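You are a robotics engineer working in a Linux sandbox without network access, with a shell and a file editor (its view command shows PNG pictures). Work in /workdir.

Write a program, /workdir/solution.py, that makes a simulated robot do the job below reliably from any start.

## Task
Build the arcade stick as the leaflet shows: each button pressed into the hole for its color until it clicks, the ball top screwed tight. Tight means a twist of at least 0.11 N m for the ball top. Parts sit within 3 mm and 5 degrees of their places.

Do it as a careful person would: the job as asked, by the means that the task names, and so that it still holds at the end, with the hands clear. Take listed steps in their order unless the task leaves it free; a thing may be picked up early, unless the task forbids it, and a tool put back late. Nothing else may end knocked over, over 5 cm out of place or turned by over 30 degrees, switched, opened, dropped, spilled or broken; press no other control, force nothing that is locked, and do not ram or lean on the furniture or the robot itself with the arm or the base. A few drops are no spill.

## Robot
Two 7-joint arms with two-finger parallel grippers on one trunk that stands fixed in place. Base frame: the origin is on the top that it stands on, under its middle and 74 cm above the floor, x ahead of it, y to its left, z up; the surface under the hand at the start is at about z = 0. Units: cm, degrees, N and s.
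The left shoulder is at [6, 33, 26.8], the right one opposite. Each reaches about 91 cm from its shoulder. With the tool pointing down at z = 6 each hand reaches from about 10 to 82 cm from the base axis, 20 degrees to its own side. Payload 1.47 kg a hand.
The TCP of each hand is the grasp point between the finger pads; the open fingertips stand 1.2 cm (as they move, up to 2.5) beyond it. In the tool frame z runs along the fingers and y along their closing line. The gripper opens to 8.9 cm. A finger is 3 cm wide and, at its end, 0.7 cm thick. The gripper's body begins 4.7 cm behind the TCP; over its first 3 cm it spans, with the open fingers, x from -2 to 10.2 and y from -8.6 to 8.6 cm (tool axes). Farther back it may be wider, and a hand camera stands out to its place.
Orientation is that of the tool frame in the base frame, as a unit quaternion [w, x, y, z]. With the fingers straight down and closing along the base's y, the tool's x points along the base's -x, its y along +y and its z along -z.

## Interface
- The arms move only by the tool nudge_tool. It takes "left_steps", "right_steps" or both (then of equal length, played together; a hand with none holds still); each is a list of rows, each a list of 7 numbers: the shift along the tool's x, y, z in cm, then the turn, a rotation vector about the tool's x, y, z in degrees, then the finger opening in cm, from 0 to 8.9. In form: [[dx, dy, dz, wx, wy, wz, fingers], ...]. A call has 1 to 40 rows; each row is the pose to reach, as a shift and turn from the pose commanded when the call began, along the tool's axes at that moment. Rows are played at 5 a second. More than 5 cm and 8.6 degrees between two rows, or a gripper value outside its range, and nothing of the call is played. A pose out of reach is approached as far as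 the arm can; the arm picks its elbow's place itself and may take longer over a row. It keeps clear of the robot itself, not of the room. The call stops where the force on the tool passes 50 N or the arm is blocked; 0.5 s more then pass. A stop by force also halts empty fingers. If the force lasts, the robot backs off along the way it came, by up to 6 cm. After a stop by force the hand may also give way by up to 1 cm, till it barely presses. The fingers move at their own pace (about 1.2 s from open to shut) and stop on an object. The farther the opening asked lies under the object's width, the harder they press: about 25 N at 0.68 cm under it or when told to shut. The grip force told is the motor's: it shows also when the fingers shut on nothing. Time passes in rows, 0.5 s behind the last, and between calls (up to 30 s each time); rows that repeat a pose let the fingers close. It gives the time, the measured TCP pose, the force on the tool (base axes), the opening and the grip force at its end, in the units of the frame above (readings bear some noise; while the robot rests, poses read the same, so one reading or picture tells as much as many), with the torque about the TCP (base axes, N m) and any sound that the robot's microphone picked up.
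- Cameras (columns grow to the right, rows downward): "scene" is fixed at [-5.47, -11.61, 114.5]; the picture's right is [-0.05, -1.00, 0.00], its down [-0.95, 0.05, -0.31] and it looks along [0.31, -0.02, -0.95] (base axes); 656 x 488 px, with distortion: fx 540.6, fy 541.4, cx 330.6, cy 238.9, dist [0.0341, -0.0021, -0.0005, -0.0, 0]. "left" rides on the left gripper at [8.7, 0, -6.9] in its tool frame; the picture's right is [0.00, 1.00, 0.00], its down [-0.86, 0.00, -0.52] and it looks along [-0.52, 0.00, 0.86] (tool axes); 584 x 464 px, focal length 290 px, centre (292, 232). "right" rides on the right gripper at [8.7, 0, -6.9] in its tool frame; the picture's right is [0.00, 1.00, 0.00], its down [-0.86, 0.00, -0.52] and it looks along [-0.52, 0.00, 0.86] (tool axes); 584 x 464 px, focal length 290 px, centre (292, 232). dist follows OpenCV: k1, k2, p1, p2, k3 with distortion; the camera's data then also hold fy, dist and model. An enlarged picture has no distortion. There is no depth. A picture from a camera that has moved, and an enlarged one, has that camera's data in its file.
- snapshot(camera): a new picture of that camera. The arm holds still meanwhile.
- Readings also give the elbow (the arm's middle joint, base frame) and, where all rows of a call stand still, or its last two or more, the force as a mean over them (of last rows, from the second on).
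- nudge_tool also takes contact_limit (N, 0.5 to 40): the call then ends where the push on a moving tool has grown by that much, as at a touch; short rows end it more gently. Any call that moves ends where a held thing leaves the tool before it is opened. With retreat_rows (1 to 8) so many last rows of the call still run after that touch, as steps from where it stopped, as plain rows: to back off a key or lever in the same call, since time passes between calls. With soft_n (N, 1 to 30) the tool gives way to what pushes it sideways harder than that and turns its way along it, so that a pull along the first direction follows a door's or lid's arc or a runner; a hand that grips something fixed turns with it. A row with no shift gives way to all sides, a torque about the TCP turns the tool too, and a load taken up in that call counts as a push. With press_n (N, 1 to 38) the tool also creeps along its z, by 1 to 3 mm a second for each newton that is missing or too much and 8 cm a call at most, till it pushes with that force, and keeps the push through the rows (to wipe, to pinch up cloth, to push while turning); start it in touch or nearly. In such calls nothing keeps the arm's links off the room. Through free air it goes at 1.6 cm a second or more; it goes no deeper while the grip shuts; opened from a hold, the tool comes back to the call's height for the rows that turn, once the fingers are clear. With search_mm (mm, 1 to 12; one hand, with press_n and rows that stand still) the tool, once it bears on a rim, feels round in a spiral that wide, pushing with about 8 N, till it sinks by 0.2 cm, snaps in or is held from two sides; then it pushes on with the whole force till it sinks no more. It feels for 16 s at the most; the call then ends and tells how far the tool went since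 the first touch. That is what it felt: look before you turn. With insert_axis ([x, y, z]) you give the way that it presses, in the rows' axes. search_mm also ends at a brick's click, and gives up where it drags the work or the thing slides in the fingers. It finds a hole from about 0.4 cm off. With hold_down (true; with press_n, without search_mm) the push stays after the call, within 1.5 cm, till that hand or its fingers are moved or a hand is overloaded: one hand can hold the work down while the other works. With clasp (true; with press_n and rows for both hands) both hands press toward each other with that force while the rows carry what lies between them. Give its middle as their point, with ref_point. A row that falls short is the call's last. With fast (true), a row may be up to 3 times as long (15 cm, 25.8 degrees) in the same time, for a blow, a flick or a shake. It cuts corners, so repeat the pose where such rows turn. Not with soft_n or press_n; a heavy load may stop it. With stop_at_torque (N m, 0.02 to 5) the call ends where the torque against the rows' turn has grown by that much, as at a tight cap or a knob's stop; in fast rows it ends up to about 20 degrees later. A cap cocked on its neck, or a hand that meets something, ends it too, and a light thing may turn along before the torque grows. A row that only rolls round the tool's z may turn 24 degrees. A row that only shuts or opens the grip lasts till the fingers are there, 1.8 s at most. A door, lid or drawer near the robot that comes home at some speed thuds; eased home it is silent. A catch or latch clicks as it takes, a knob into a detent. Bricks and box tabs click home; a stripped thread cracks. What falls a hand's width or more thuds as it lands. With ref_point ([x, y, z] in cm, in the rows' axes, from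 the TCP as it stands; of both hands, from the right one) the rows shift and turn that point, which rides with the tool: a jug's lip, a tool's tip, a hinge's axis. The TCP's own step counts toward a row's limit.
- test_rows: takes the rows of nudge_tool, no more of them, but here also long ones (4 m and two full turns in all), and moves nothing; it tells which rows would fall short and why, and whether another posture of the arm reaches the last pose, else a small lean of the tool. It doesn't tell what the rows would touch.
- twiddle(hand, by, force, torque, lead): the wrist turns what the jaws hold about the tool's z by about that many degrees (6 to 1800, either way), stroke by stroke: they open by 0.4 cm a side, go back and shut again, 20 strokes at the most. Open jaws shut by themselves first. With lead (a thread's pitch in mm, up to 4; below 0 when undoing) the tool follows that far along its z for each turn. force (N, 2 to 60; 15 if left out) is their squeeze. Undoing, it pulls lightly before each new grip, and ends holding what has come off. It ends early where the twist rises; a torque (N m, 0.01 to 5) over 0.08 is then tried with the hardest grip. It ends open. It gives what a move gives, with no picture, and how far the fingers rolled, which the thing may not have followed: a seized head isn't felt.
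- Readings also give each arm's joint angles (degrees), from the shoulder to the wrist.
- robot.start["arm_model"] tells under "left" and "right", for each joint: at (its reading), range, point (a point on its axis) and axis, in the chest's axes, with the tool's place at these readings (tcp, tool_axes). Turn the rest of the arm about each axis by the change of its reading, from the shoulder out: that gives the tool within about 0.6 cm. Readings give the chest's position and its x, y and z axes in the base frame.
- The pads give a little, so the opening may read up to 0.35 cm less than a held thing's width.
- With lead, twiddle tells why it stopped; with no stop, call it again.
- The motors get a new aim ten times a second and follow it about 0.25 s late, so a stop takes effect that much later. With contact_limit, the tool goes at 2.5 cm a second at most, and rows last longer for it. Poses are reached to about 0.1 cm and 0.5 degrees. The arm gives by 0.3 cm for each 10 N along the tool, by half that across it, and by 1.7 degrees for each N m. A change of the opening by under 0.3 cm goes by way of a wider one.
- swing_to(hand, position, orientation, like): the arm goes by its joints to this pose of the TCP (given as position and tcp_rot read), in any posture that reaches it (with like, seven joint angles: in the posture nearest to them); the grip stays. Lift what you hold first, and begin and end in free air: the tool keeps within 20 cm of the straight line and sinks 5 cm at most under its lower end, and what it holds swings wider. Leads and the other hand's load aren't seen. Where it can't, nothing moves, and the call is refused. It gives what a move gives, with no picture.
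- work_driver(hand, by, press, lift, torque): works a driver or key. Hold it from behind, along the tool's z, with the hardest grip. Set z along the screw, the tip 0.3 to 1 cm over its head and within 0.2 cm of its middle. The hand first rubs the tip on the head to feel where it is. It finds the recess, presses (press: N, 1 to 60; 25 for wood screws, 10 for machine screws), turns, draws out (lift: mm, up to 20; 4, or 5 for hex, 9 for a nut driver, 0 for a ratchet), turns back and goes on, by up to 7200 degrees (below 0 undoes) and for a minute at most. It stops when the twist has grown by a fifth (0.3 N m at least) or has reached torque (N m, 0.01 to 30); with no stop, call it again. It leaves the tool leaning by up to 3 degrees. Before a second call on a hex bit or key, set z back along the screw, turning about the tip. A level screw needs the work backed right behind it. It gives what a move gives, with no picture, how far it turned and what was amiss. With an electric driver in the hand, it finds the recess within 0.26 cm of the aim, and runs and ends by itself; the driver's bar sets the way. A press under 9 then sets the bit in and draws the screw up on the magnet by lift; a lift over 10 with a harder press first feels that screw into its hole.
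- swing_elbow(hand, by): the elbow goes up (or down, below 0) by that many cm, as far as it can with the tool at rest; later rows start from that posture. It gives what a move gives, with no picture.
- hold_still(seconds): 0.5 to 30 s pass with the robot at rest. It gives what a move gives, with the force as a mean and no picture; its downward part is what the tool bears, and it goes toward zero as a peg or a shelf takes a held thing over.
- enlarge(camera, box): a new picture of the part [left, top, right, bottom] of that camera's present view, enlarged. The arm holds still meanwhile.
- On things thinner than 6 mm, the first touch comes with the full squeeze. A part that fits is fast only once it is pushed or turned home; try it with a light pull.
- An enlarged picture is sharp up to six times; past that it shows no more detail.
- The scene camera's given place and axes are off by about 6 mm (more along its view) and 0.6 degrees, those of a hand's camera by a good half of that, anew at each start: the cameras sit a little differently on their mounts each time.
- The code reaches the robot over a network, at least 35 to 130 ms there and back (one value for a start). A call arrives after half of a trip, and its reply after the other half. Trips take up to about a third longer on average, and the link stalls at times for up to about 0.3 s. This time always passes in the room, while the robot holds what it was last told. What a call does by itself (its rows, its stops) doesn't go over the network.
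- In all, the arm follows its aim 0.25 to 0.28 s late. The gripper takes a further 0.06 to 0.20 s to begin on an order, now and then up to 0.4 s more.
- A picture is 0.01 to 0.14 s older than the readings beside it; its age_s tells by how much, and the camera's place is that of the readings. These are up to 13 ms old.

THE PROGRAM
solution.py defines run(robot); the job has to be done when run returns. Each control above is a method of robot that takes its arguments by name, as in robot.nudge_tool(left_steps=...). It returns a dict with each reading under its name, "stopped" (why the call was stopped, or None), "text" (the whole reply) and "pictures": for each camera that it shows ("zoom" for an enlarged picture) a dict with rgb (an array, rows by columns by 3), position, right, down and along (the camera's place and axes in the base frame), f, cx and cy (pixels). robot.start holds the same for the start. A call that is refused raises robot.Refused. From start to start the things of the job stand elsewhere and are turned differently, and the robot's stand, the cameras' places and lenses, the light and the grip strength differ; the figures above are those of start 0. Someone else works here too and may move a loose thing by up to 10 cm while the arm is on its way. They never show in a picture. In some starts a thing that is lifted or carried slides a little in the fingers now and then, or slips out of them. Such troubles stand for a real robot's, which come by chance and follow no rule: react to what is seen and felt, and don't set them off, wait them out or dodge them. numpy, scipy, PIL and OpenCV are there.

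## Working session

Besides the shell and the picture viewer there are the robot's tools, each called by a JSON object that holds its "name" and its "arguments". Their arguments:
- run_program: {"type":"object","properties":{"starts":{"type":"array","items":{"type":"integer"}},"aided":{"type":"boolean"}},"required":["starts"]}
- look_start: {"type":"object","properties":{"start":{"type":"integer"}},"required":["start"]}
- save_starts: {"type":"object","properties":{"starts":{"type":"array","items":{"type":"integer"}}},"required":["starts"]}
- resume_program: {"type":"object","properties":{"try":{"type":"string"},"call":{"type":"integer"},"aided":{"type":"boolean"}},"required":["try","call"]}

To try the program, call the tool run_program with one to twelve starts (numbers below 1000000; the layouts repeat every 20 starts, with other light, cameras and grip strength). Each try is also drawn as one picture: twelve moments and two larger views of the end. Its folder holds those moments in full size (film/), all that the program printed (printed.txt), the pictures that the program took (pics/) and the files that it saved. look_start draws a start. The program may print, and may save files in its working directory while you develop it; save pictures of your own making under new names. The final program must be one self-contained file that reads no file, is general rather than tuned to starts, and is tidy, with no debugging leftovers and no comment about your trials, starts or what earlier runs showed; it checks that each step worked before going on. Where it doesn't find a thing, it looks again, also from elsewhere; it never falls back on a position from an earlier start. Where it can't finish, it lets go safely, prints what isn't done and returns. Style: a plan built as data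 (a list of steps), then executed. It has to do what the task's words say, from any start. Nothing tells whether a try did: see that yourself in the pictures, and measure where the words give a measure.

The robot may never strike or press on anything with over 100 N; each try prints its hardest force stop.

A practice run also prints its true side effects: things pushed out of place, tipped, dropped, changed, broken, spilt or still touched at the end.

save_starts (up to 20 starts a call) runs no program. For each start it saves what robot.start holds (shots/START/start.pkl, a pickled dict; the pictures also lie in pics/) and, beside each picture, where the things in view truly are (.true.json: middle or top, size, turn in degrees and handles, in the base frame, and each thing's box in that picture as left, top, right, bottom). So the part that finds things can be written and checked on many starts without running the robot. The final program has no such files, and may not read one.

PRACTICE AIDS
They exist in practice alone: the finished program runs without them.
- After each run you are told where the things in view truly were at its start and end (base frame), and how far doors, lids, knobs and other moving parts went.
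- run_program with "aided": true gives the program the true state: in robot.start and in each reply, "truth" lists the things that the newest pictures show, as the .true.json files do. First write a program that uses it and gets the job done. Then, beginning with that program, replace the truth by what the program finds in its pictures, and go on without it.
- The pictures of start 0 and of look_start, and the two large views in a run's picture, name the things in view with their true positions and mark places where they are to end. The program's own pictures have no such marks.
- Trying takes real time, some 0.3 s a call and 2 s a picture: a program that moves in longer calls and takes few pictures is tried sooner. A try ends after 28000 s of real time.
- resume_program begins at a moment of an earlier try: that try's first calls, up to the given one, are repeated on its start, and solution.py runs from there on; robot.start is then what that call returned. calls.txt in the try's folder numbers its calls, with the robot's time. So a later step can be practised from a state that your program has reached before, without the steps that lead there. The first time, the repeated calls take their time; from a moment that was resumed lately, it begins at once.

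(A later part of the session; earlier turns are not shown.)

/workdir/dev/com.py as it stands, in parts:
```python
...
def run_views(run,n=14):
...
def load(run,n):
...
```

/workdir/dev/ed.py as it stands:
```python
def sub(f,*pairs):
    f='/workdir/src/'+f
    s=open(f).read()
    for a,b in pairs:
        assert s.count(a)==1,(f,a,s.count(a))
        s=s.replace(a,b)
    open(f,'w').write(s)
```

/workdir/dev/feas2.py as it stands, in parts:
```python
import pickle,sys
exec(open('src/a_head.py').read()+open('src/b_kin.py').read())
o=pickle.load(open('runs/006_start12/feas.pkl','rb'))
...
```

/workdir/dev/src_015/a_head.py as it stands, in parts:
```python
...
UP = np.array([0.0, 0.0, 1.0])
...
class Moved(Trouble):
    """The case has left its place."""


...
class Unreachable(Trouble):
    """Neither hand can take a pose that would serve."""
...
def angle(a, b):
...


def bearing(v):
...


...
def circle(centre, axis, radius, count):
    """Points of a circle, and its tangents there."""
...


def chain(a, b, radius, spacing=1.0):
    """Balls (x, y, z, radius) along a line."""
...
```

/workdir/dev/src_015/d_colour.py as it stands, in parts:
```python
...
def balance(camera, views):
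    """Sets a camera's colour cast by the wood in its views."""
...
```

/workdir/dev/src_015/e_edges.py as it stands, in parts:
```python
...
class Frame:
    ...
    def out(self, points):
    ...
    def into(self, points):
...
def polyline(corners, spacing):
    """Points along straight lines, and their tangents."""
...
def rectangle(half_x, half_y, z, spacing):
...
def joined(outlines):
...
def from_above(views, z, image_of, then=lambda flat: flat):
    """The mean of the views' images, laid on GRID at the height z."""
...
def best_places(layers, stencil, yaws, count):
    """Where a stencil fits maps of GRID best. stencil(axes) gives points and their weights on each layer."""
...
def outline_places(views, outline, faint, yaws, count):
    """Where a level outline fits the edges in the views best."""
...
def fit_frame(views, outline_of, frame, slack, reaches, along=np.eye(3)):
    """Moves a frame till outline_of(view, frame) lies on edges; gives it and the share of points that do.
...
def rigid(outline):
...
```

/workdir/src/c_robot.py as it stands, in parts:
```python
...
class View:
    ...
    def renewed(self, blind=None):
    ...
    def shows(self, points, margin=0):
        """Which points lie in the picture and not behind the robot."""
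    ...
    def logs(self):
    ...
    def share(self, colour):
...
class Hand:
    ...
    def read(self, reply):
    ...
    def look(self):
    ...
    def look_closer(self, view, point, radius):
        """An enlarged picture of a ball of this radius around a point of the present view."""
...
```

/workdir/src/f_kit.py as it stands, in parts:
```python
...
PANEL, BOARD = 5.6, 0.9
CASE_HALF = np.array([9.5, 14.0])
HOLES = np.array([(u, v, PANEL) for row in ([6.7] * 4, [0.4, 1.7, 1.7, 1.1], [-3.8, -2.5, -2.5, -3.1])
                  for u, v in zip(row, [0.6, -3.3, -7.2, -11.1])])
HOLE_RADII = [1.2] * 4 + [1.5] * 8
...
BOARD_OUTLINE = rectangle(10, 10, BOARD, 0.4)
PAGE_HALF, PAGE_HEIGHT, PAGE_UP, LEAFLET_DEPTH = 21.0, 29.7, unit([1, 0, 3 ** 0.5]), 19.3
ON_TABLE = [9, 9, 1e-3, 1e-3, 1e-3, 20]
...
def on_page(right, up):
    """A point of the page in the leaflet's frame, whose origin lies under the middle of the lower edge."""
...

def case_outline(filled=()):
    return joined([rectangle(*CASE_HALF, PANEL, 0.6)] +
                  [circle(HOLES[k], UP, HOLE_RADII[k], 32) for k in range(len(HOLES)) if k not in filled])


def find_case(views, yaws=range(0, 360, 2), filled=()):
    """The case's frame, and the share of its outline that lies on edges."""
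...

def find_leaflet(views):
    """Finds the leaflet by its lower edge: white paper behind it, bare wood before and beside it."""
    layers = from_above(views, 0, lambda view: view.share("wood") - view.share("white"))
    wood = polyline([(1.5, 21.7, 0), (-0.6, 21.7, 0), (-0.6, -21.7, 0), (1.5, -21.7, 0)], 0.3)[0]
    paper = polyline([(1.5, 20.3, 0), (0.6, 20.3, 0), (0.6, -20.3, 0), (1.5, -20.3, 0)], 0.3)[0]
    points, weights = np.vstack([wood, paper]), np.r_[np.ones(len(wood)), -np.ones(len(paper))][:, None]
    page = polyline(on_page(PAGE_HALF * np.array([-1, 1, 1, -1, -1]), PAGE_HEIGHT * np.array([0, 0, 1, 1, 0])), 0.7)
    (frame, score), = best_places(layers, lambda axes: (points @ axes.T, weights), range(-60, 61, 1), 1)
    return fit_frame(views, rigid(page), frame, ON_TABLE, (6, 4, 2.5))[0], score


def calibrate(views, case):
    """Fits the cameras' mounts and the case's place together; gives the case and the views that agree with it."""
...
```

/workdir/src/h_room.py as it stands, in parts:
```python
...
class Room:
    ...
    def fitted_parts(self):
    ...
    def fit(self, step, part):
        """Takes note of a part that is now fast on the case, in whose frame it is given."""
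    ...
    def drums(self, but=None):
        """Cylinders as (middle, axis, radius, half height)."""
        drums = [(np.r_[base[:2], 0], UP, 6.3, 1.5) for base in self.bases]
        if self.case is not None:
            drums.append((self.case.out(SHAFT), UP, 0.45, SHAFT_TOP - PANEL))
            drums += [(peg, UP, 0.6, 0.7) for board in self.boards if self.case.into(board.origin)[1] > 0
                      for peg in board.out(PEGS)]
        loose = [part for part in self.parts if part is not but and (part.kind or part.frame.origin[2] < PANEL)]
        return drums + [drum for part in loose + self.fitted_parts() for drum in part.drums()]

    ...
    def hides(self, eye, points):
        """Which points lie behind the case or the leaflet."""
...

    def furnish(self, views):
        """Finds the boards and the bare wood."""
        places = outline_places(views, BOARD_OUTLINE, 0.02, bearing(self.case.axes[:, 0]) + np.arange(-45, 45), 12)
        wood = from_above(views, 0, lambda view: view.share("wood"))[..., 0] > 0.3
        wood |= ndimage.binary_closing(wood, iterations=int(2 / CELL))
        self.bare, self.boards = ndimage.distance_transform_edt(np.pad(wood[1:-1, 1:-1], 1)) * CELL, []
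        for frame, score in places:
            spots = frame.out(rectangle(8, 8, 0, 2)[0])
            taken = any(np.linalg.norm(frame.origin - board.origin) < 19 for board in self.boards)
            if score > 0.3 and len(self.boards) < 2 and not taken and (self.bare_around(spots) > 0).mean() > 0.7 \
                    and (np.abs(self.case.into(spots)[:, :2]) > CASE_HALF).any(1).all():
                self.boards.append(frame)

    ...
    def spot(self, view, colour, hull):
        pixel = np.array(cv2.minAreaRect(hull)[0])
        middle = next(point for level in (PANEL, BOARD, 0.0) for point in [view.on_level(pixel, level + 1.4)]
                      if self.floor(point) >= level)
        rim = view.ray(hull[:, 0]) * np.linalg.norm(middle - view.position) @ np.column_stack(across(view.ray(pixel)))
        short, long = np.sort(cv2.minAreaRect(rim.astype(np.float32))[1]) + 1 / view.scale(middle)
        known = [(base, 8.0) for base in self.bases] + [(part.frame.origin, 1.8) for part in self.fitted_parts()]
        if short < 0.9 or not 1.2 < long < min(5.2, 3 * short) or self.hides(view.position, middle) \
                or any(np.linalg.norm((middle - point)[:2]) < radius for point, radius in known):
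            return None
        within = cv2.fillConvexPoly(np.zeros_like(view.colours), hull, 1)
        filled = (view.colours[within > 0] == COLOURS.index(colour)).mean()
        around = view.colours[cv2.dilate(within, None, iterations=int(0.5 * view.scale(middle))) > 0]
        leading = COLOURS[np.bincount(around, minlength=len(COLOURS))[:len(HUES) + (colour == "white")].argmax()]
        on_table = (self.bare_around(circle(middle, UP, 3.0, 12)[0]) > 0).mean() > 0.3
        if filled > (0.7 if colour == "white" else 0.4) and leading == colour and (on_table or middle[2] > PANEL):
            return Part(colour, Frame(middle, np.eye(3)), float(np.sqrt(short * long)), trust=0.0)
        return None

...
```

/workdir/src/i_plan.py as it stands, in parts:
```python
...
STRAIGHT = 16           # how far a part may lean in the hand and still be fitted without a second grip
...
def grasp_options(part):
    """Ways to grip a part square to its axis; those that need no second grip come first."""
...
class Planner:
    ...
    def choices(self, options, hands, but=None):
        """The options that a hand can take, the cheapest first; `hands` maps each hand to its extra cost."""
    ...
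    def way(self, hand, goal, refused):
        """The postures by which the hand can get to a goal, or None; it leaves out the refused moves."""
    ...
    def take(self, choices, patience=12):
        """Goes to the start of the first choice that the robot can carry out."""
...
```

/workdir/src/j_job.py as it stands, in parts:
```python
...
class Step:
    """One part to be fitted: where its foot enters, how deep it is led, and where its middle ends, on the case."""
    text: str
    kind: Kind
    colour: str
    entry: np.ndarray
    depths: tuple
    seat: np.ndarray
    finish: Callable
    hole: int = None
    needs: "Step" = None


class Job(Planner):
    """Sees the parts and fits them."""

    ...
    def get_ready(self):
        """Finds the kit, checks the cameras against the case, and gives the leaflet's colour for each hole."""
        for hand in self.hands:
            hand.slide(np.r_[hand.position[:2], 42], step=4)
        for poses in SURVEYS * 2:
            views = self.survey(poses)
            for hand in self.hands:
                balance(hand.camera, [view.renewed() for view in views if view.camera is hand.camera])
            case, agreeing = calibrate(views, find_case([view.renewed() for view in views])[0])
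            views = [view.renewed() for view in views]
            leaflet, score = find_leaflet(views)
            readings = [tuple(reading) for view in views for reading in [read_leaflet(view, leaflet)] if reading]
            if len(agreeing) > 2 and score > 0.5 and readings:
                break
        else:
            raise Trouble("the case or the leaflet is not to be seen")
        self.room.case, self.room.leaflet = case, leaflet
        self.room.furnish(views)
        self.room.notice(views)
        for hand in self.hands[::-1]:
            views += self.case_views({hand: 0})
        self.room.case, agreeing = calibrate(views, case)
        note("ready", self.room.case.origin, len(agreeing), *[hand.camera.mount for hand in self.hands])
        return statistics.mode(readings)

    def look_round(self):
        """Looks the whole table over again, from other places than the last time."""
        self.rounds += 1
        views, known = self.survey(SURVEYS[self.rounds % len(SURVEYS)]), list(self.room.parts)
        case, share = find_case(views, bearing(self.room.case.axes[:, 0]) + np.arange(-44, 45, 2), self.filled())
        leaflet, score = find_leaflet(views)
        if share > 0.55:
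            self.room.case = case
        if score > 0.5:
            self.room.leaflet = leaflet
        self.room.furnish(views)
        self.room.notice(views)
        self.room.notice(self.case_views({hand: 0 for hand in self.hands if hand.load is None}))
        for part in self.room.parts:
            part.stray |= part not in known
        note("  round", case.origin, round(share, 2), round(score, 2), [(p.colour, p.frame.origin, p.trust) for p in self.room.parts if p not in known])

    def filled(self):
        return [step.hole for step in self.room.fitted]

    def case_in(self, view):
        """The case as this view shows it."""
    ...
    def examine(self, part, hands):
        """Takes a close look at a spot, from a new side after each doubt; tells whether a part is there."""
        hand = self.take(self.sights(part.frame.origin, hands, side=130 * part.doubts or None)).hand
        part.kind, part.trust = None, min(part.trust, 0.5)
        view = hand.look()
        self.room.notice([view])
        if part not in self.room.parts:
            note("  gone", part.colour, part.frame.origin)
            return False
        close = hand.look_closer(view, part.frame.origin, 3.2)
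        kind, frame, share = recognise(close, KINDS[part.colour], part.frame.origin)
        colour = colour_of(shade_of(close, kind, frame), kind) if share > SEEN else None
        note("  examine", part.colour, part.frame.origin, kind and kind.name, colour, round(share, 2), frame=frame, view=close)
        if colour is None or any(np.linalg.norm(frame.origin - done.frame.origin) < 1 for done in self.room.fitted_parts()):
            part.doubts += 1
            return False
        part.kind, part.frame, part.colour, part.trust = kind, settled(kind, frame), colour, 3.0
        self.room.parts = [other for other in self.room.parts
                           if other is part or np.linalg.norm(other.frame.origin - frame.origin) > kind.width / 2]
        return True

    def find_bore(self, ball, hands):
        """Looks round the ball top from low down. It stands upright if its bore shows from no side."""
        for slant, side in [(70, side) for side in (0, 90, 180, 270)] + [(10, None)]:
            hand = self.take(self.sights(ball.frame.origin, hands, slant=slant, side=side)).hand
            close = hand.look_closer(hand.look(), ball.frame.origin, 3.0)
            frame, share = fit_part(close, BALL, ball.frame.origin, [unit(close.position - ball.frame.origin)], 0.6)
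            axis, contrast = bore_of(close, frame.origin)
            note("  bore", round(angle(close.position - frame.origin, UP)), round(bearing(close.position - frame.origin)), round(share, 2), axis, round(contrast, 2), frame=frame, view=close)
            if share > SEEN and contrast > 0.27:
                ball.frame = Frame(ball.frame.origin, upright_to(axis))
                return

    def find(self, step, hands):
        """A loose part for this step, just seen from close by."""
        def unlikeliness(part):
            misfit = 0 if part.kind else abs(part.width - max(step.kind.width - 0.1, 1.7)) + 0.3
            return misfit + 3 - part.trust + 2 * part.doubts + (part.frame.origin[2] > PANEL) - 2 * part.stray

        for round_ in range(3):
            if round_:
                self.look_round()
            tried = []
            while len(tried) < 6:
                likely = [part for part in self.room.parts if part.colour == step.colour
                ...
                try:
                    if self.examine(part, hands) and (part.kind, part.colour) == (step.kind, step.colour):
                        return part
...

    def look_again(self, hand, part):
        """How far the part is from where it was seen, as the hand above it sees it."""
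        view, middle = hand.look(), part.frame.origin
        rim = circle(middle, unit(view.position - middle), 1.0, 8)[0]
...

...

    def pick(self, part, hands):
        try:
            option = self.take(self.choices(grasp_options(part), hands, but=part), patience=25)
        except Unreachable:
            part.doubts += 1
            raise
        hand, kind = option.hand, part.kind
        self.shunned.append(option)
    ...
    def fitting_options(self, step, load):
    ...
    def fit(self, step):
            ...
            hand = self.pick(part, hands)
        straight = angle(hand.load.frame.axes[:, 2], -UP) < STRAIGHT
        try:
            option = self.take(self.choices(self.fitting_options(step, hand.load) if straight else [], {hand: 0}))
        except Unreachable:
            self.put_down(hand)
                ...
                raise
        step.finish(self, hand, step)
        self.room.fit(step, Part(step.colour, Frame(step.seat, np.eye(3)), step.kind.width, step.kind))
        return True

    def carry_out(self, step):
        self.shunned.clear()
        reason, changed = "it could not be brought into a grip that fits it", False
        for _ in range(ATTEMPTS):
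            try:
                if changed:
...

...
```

```bash
cd /workdir && python - <<'EOF'
exec(open('dev/ed.py').read())
sub('f_kit.py',
("""def case_outline(filled=()):
    return joined([rectangle(*CASE_HALF, PANEL, 0.6)] +
                  [circle(HOLES[k], UP, HOLE_RADII[k], 32) for k in range(len(HOLES)) if k not in filled])
""","""PAGE_RIM = polyline(on_page(PAGE_HALF * np.array([-1, 1, 1, -1, -1]), PAGE_HEIGHT * np.array([0, 0, 1, 1, 0])), 0.7)
CASE_RIM = rectangle(*CASE_HALF, PANEL, 0.6)


def case_outline(filled=()):
    return joined([CASE_RIM] + [circle(HOLES[k], UP, HOLE_RADII[k], 32) for k in range(len(HOLES)) if k not in filled])
"""),
('''def find_leaflet(views):
    """Finds the leaflet by its lower edge: white paper behind it, bare wood before and beside it."""
''','''def find_leaflet(views, known=()):
    """The leaflet's frame, and the share of its rim that lies on edges. It is sought where it is known to be,
    and by its lower edge: white paper behind it, bare wood before and beside it."""
'''),
("""    page = polyline(on_page(PAGE_HALF * np.array([-1, 1, 1, -1, -1]), PAGE_HEIGHT * np.array([0, 0, 1, 1, 0])), 0.7)
    (frame, score), = best_places(layers, lambda axes: (points @ axes.T, weights), range(-60, 61, 1), 1)
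    return fit_frame(views, rigid(page), frame, ON_TABLE, (6, 4, 2.5))[0], score
""","""    places = [frame for frame, _ in best_places(layers, lambda axes: (points @ axes.T, weights), range(-60, 61), 5)]
    fits = [fit_frame(views, rigid(PAGE_RIM), frame, ON_TABLE, (8, 6, 4, 2.5)) for frame in [*known, *places]]
    return max(fits, key=lambda fit: fit[1])
"""))
sub('h_room.py',
('''        """Finds the boards and the bare wood."""
        places = outline_places(views, BOARD_OUTLINE, 0.02, bearing(self.case.axes[:, 0]) + np.arange(-45, 45), 12)
        wood = from_above(views, 0, lambda view: view.share("wood"))[..., 0] > 0.3
''','''        """Finds the boards and the bare wood; what the views do not show is taken to be as it was."""
        places = outline_places(views, BOARD_OUTLINE, 0.02, bearing(self.case.axes[:, 0]) + np.arange(-45, 45), 12)
        places += [(board, 1.0) for board in self.boards]
        seen = from_above(views, 0, lambda view: np.ones_like(view.logs[..., 0]))[..., 0] > 0
        wood = np.where(seen, from_above(views, 0, lambda view: view.share("wood"))[..., 0] > 0.3, self.bare > 0)
'''),
("""    def furnish(self, views):
""","""    def check(self, view):
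        \"\"\"Makes sure that the case and the leaflet stand where they did, as far as the view shows them.\"\"\"
        for name, frame, (points, tangents) in (("case", self.case, CASE_RIM), ("leaflet", self.leaflet, PAGE_RIM)):
            seen = view.shows(frame.out(points), 12) & ~self.hides(view.position, frame.out(points) + 0.3 * UP)
            rim = rigid((points[seen], tangents[seen]))
            if seen.sum() > 40 and fit_frame([view], rim, frame, (0.3, 0.3, 0.1, 0.2, 0.2, 0.5), (6, 3, 2))[1] < 0.45:
                raise Moved(f"the {name} is not where it was")

    def furnish(self, views):
"""),
("""        known = [(base, 8.0) for base in self.bases] + [(part.frame.origin, 1.8) for part in self.fitted_parts()]
""","""        known = [(base, 7.5 if colour == "white" else 5.0) for base in self.bases]
        known += [(part.frame.origin, 1.8) for part in self.fitted_parts()]
"""),
("""        drums = [(np.r_[base[:2], 0], UP, 6.3, 1.5) for base in self.bases]
""","""        drums = [(np.r_[base[:2], 0], UP, 6.3, 1.5) for base in self.bases[:2]]
"""))
sub('a_head.py',('"""The case has left its place."""','"""The case or the leaflet has left its place."""'))
sub('j_job.py',
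("""            leaflet, score = find_leaflet(views)
            readings""","""            leaflet, share = find_leaflet(views)
            readings"""),
("if len(agreeing) > 2 and score > 0.5 and readings:","if len(agreeing) > 2 and share > 0.55 and readings:"),
("""        leaflet, score = find_leaflet(views)
        if share > 0.55:
            self.room.case = case
        if score > 0.5:
            self.room.leaflet = leaflet
""","""        if share > 0.55:
            self.room.case = case
        leaflet, score = find_leaflet(views, [self.room.leaflet])
        if score > 0.55:
            self.room.leaflet = leaflet
"""),
("""    def filled(self):
""","""    def look(self, hand):
        view = hand.look()
        self.room.check(view)
        return view

    def filled(self):
"""),
("""        part.kind, part.trust = None, min(part.trust, 0.5)
        view = hand.look()
""","""        view = self.look(hand)
        part.kind, part.trust = None, min(part.trust, 0.5)
"""),
("close = hand.look_closer(hand.look(), ball.frame.origin, 3.0)","close = hand.look_closer(self.look(hand), ball.frame.origin, 3.0)"),
("view, middle = hand.look(), part.frame.origin","view, middle = self.look(hand), part.frame.origin"),
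("""            view = hand.look()
            self.target = self.case_in(view)
""","""            view = self.look(hand)
            self.target = self.case_in(view)
"""),
("""            return misfit + 3 - part.trust + 2 * part.doubts + (part.frame.origin[2] > PANEL) - 2 * part.stray
""","""            on_case, stray = part.frame.origin[2] > PANEL, part.stray and part.trust >= 2
            return misfit + 3 - part.trust + 2 * part.doubts + on_case - 2 * stray
"""),
("while len(tried) < 6:","while len(tried) < 8:"),
("""    def pick(self, part, hands):
        try:
            option = self.take(self.choices(grasp_options(part), hands, but=part), patience=25)
        except Unreachable:
            part.doubts += 1
            raise
""","""    def reach_for(self, part, hands):
        \"\"\"Goes to where a grip on the part begins; if there is none, on a neighbour that is in the way.\"\"\"
        def apart(other):
            return np.linalg.norm(other.frame.origin - part.frame.origin)

        neighbours = sorted((other for other in self.room.parts if other is not part and apart(other) < 9), key=apart)
        neighbours = (other for other in neighbours[:2] if self.examine(other, hands))
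        for each in (candidate for other in itertools.chain([None], neighbours) for candidate in (part, other) if candidate):
            with contextlib.suppress(Unreachable):
                return each, self.take(self.choices(grasp_options(each), hands, but=each), patience=25)
        part.doubts += 1
        raise Unreachable("no hand can get at it")

    def pick(self, part, hands):
        part, option = self.reach_for(part, hands)
"""),
("""        straight = angle(hand.load.frame.axes[:, 2], -UP) < STRAIGHT
        try:
            option = self.take(self.choices(self.fitting_options(step, hand.load) if straight else [], {hand: 0}))
""","""        ready = step.takes(hand.load) and angle(hand.load.frame.axes[:, 2], -UP) < STRAIGHT
        try:
            option = self.take(self.choices(self.fitting_options(step, hand.load) if ready else [], {hand: 0}))
"""),
("(part.kind, part.colour) == (step.kind, step.colour):","step.takes(part):"),
("""    needs: "Step" = None
""","""    needs: "Step" = None

    def takes(self, part):
        return (part.kind, part.colour) == (self.kind, self.colour)
"""),
("""        step.finish(self, hand, step)
        self.room.fit""","""        try:
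            step.finish(self, hand, step)
        except Moved:
            self.look_round()
            self.target = self.room.case
            step.finish(self, hand, step)
        self.room.fit"""),
("""        self.shunned.clear()
""","""        self.shunned.clear()
        for part in filter(step.takes, self.room.parts):
            part.doubts = 0
"""))
EOF
cat > dev/t26.py <<'EOF'
exec(open('dev/t21.py').read().split("if __name__")[0])
f0,s=find_leaflet(V(1,31)); print(f0.origin,s)
for a,b in((97,104),):
    for k in ([],[f0]):
        f,s=find_leaflet(V(a,b),k); print(a,b,len(k),f.origin,bearing(f.axes[:,0]),s)
for run in sorted(glob.glob('runs/01[68]_*')):
    V,C=run_views(run,8)
    for c in C.values(): balance(c,[v.renewed() for v in V if v.camera is c])
    V=[v.renewed() for v in V]; case,ag=calibrate(V,find_case(V)[0]); V=[v.renewed() for v in V]
    f,s=find_leaflet(V); print(run[5:],len(ag),case.into(f.origin)[:2],round(s,2),[ (round(np.linalg.norm(g.origin-f.origin),1).item(),round(t,2).item()) for g,t in(find_leaflet(V[:4]),find_leaflet(V[4:]))])
EOF
python dev/t26.py
```

```text
[49.13  3.81  0.  ] 0.8820598006644518
97 104 0 [65.62 40.82  0.  ] -45.63442147220709 0.6301369863013698
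97 104 1 [49.1   3.83  0.  ] -0.4804563209536068 0.7825
016_start62 8 [18.86 -1.82] 0.9 [(0.0, 0.91), (0.0, 0.9)]
016_start63 8 [17.65  3.9 ] 0.95 [(0.0, 0.93), (0.0, 0.91)]
016_start65 8 [17.47  0.49] 0.91 [(0.1, 0.9), (0.0, 0.91)]
016_start67 5 [17.1   8.07] 0.76 [(43.1, 0.74), (0.0, 0.93)]
016_start69 5 [17.85 -1.68] 0.86 [(42.9, 0.83), (46.3, 0.99)]
016_start71 7 [18.36 -4.88] 0.89 [(0.0, 0.94), (0.0, 0.85)]
016_start72 8 [18.47  5.13] 0.89 [(0.0, 0.89), (0.0, 0.89)]
016_start73 7 [16.84  1.76] 0.9 [(0.1, 0.92), (0.0, 0.91)]
016_start74 8 [18.49 -3.36] 0.9 [(0.1, 0.9), (0.1, 0.92)]
016_start75 5 [15.87  0.02] 0.82 [(0.1, 0.84), (0.0, 0.89)]
016_start78 7 [15.89 -0.01] 0.9 [(0.0, 0.92), (46.3, 0.82)]
016_start79 8 [18.08 10.77] 0.88 [(0.0, 0.87), (0.1, 0.93)]
018_start41 7 [18.17 -1.05] 0.88 [(0.1, 0.92), (49.5, 0.87)]
018_start44 6 [16.33 -5.71] 0.91 [(0.0, 0.93), (0.0, 0.9)]
018_start46 7 [17.41  8.07] 0.94 [(0.0, 0.92), (0.1, 0.99)]
018_start48 8 [18.26 -0.84] 0.88 [(0.1, 0.92), (0.1, 0.92)]
018_start57 8 [16.36  0.12] 0.91 [(0.0, 0.93), (0.1, 0.88)]
018_start63 8 [17.65  3.89] 0.92 [(0.0, 0.95), (0.0, 0.91)]
018_start67 5 [ 41.91 -44.98] 0.81 [(58.5, 0.74), (58.6, 0.91)]
018_start72 8 [ 41.82 -37.06] 0.85 [(48.2, 0.89), (48.1, 0.89)]
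```

```bash
cd /workdir && wc -l src/*.py dev/hooks.py && cat src/f_kit.py
```

```text
   88 src/a_head.py
  131 src/b_kin.py
  180 src/c_robot.py
   49 src/d_colour.py
  176 src/e_edges.py
   92 src/f_kit.py
  160 src/g_parts.py
  181 src/h_room.py
  248 src/i_plan.py
  535 src/j_job.py
   35 dev/hooks.py
 1875 total


# ---------------------------------------------------------------- the kit

PANEL, BOARD = 5.6, 0.9
CASE_HALF = np.array([9.5, 14.0])
HOLES = np.array([(u, v, PANEL) for row in ([6.7] * 4, [0.4, 1.7, 1.7, 1.1], [-3.8, -2.5, -2.5, -3.1])
                  for u, v in zip(row, [0.6, -3.3, -7.2, -11.1])])
HOLE_RADII = [1.2] * 4 + [1.5] * 8
SHAFT, SHAFT_TOP = np.array([-1.2, 8.5, PANEL]), 9.3
BOARD_OUTLINE = rectangle(10, 10, BOARD, 0.4)
PAGE_HALF, PAGE_HEIGHT, PAGE_UP, LEAFLET_DEPTH = 21.0, 29.7, unit([1, 0, 3 ** 0.5]), 19.3
ON_TABLE = [9, 9, 1e-3, 1e-3, 1e-3, 20]
MOUNT_SLACK, POSE_NOISE = [0.3, 0.3, 0.4, 0.35, 0.35, 0.35], np.array([0.04, 0.04, 0.04, 0.08, 0.08, 0.08])


def on_page(right, up):
    """A point of the page in the leaflet's frame, whose origin lies under the middle of the lower edge."""
    return np.multiply.outer(right, [0, -1, 0]) + np.multiply.outer(up, PAGE_UP) + 0.6 * UP


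PAGE_RIM = polyline(on_page(PAGE_HALF * np.array([-1, 1, 1, -1, -1]), PAGE_HEIGHT * np.array([0, 0, 1, 1, 0])), 0.7)
CASE_RIM = rectangle(*CASE_HALF, PANEL, 0.6)


def case_outline(filled=()):
    return joined([CASE_RIM] + [circle(HOLES[k], UP, HOLE_RADII[k], 32) for k in range(len(HOLES)) if k not in filled])


def find_case(views, yaws=range(0, 360, 2), filled=()):
    """The case's frame, and the share of its outline that lies on edges."""
    outline = case_outline(filled)
    fits = [(*fit_frame(views, rigid(outline), frame, ON_TABLE, (4, 3, 2.5)), score)
            for frame, score in outline_places(views, outline, 0.06, yaws, 3)]
    return max(fits, key=lambda fit: fit[1] + 3 * fit[2])[:2]


def find_leaflet(views, known=()):
    """The leaflet's frame, and the share of its rim that lies on edges. It is sought where it is known to be,
    and by its lower edge: white paper behind it, bare wood before and beside it."""
    layers = from_above(views, 0, lambda view: view.share("wood") - view.share("white"))
    wood = polyline([(1.5, 21.7, 0), (-0.6, 21.7, 0), (-0.6, -21.7, 0), (1.5, -21.7, 0)], 0.3)[0]
    paper = polyline([(1.5, 20.3, 0), (0.6, 20.3, 0), (0.6, -20.3, 0), (1.5, -20.3, 0)], 0.3)[0]
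    points, weights = np.vstack([wood, paper]), np.r_[np.ones(len(wood)), -np.ones(len(paper))][:, None]
    places = [frame for frame, _ in best_places(layers, lambda axes: (points @ axes.T, weights), range(-60, 61), 5)]
    fits = [fit_frame(views, rigid(PAGE_RIM), frame, ON_TABLE, (8, 6, 4, 2.5)) for frame in [*known, *places]]
    return max(fits, key=lambda fit: fit[1])


def calibrate(views, case):
    """Fits the cameras' mounts and the case's place together; gives the case and the views that agree with it."""
    cameras = list({id(view.camera): view.camera for view in views}.values())
    outline, used = rigid(case_outline()), []
    firm = np.diag(np.r_[ON_TABLE, MOUNT_SLACK * len(cameras)] ** -2.0)
    pull = -firm @ np.concatenate([np.zeros(6)] + [camera.mount for camera in cameras])
    for view in (view.renewed() for view in views):
        seen, share = fit_frame([view], outline, best_shifts(view, outline, [case], 1.5)[0][1], [1] * 6, (5, 4, 3, 2, 2))
        points, gain, _ = edges_near(view, *outline(view, seen), 2)
        if share > 0.85 and len(points) > 150:
            by_case = motion_rows(points, gain, case.origin)
            by_mount = -motion_rows(points, gain, view.position) @ np.kron(np.eye(2), view.axes)
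            rows = np.hstack([by_case] + [by_mount * (camera is view.camera) for camera in cameras])
            weighted = np.linalg.solve(np.eye(len(rows)) + by_mount * POSE_NOISE ** 2 @ by_mount.T, rows).T
            firm, pull = firm + weighted @ rows, pull + weighted @ by_case @ case.step_to(seen)
            used.append(view)
    step = np.linalg.solve(firm, pull)
    for camera, change in zip(cameras, step[6:].reshape(-1, 6)):
        camera.mount = camera.mount + change
    return case.moved(step[:6]), used


def read_leaflet(view, leaflet):
    """The colour for each hole, from the page's picture of the case from above; None if it is not legible."""
    pitch = 0.05
    right, up = np.meshgrid(np.arange(-PAGE_HALF, PAGE_HALF, pitch), np.arange(PAGE_HEIGHT, 0, -pitch))
    points = leaflet.out(on_page(right, up))
    page = cv2.remap(view.logs, view.project(points).astype(np.float32), None, cv2.INTER_LINEAR)
    seen = view.shows(points) & ((view.position - leaflet.origin) @ leaflet.axes @ np.cross(PAGE_UP, [0, 1, 0]) > 10)
    if not seen.any():
        return None
    paper = np.percentile(page[seen], 80, axis=0)
    dark = seen & (page.mean(-1) < paper.mean() - 0.7)
    for contour in cv2.findContours(dark.astype(np.uint8), cv2.RETR_EXTERNAL, cv2.CHAIN_APPROX_NONE)[0]:
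        left, top, wide, high = cv2.boundingRect(contour)
        if wide * pitch > 6 and cv2.contourArea(contour) > 0.85 * wide * high \
                and abs(wide / high - CASE_HALF[1] / CASE_HALF[0]) < 0.15:
            cells = np.rint([top, left] + (1 - HOLES[:, :2] / CASE_HALF) / 2 * [high, wide]).astype(int)
            colours = [colour_of(tint(page[r - 2:r + 3, c - 2:c + 3]).mean((0, 1)), hole_kind(hole))
                       for hole, (r, c) in enumerate(cells)]
            if all(colours):
                return colours
    return None
```

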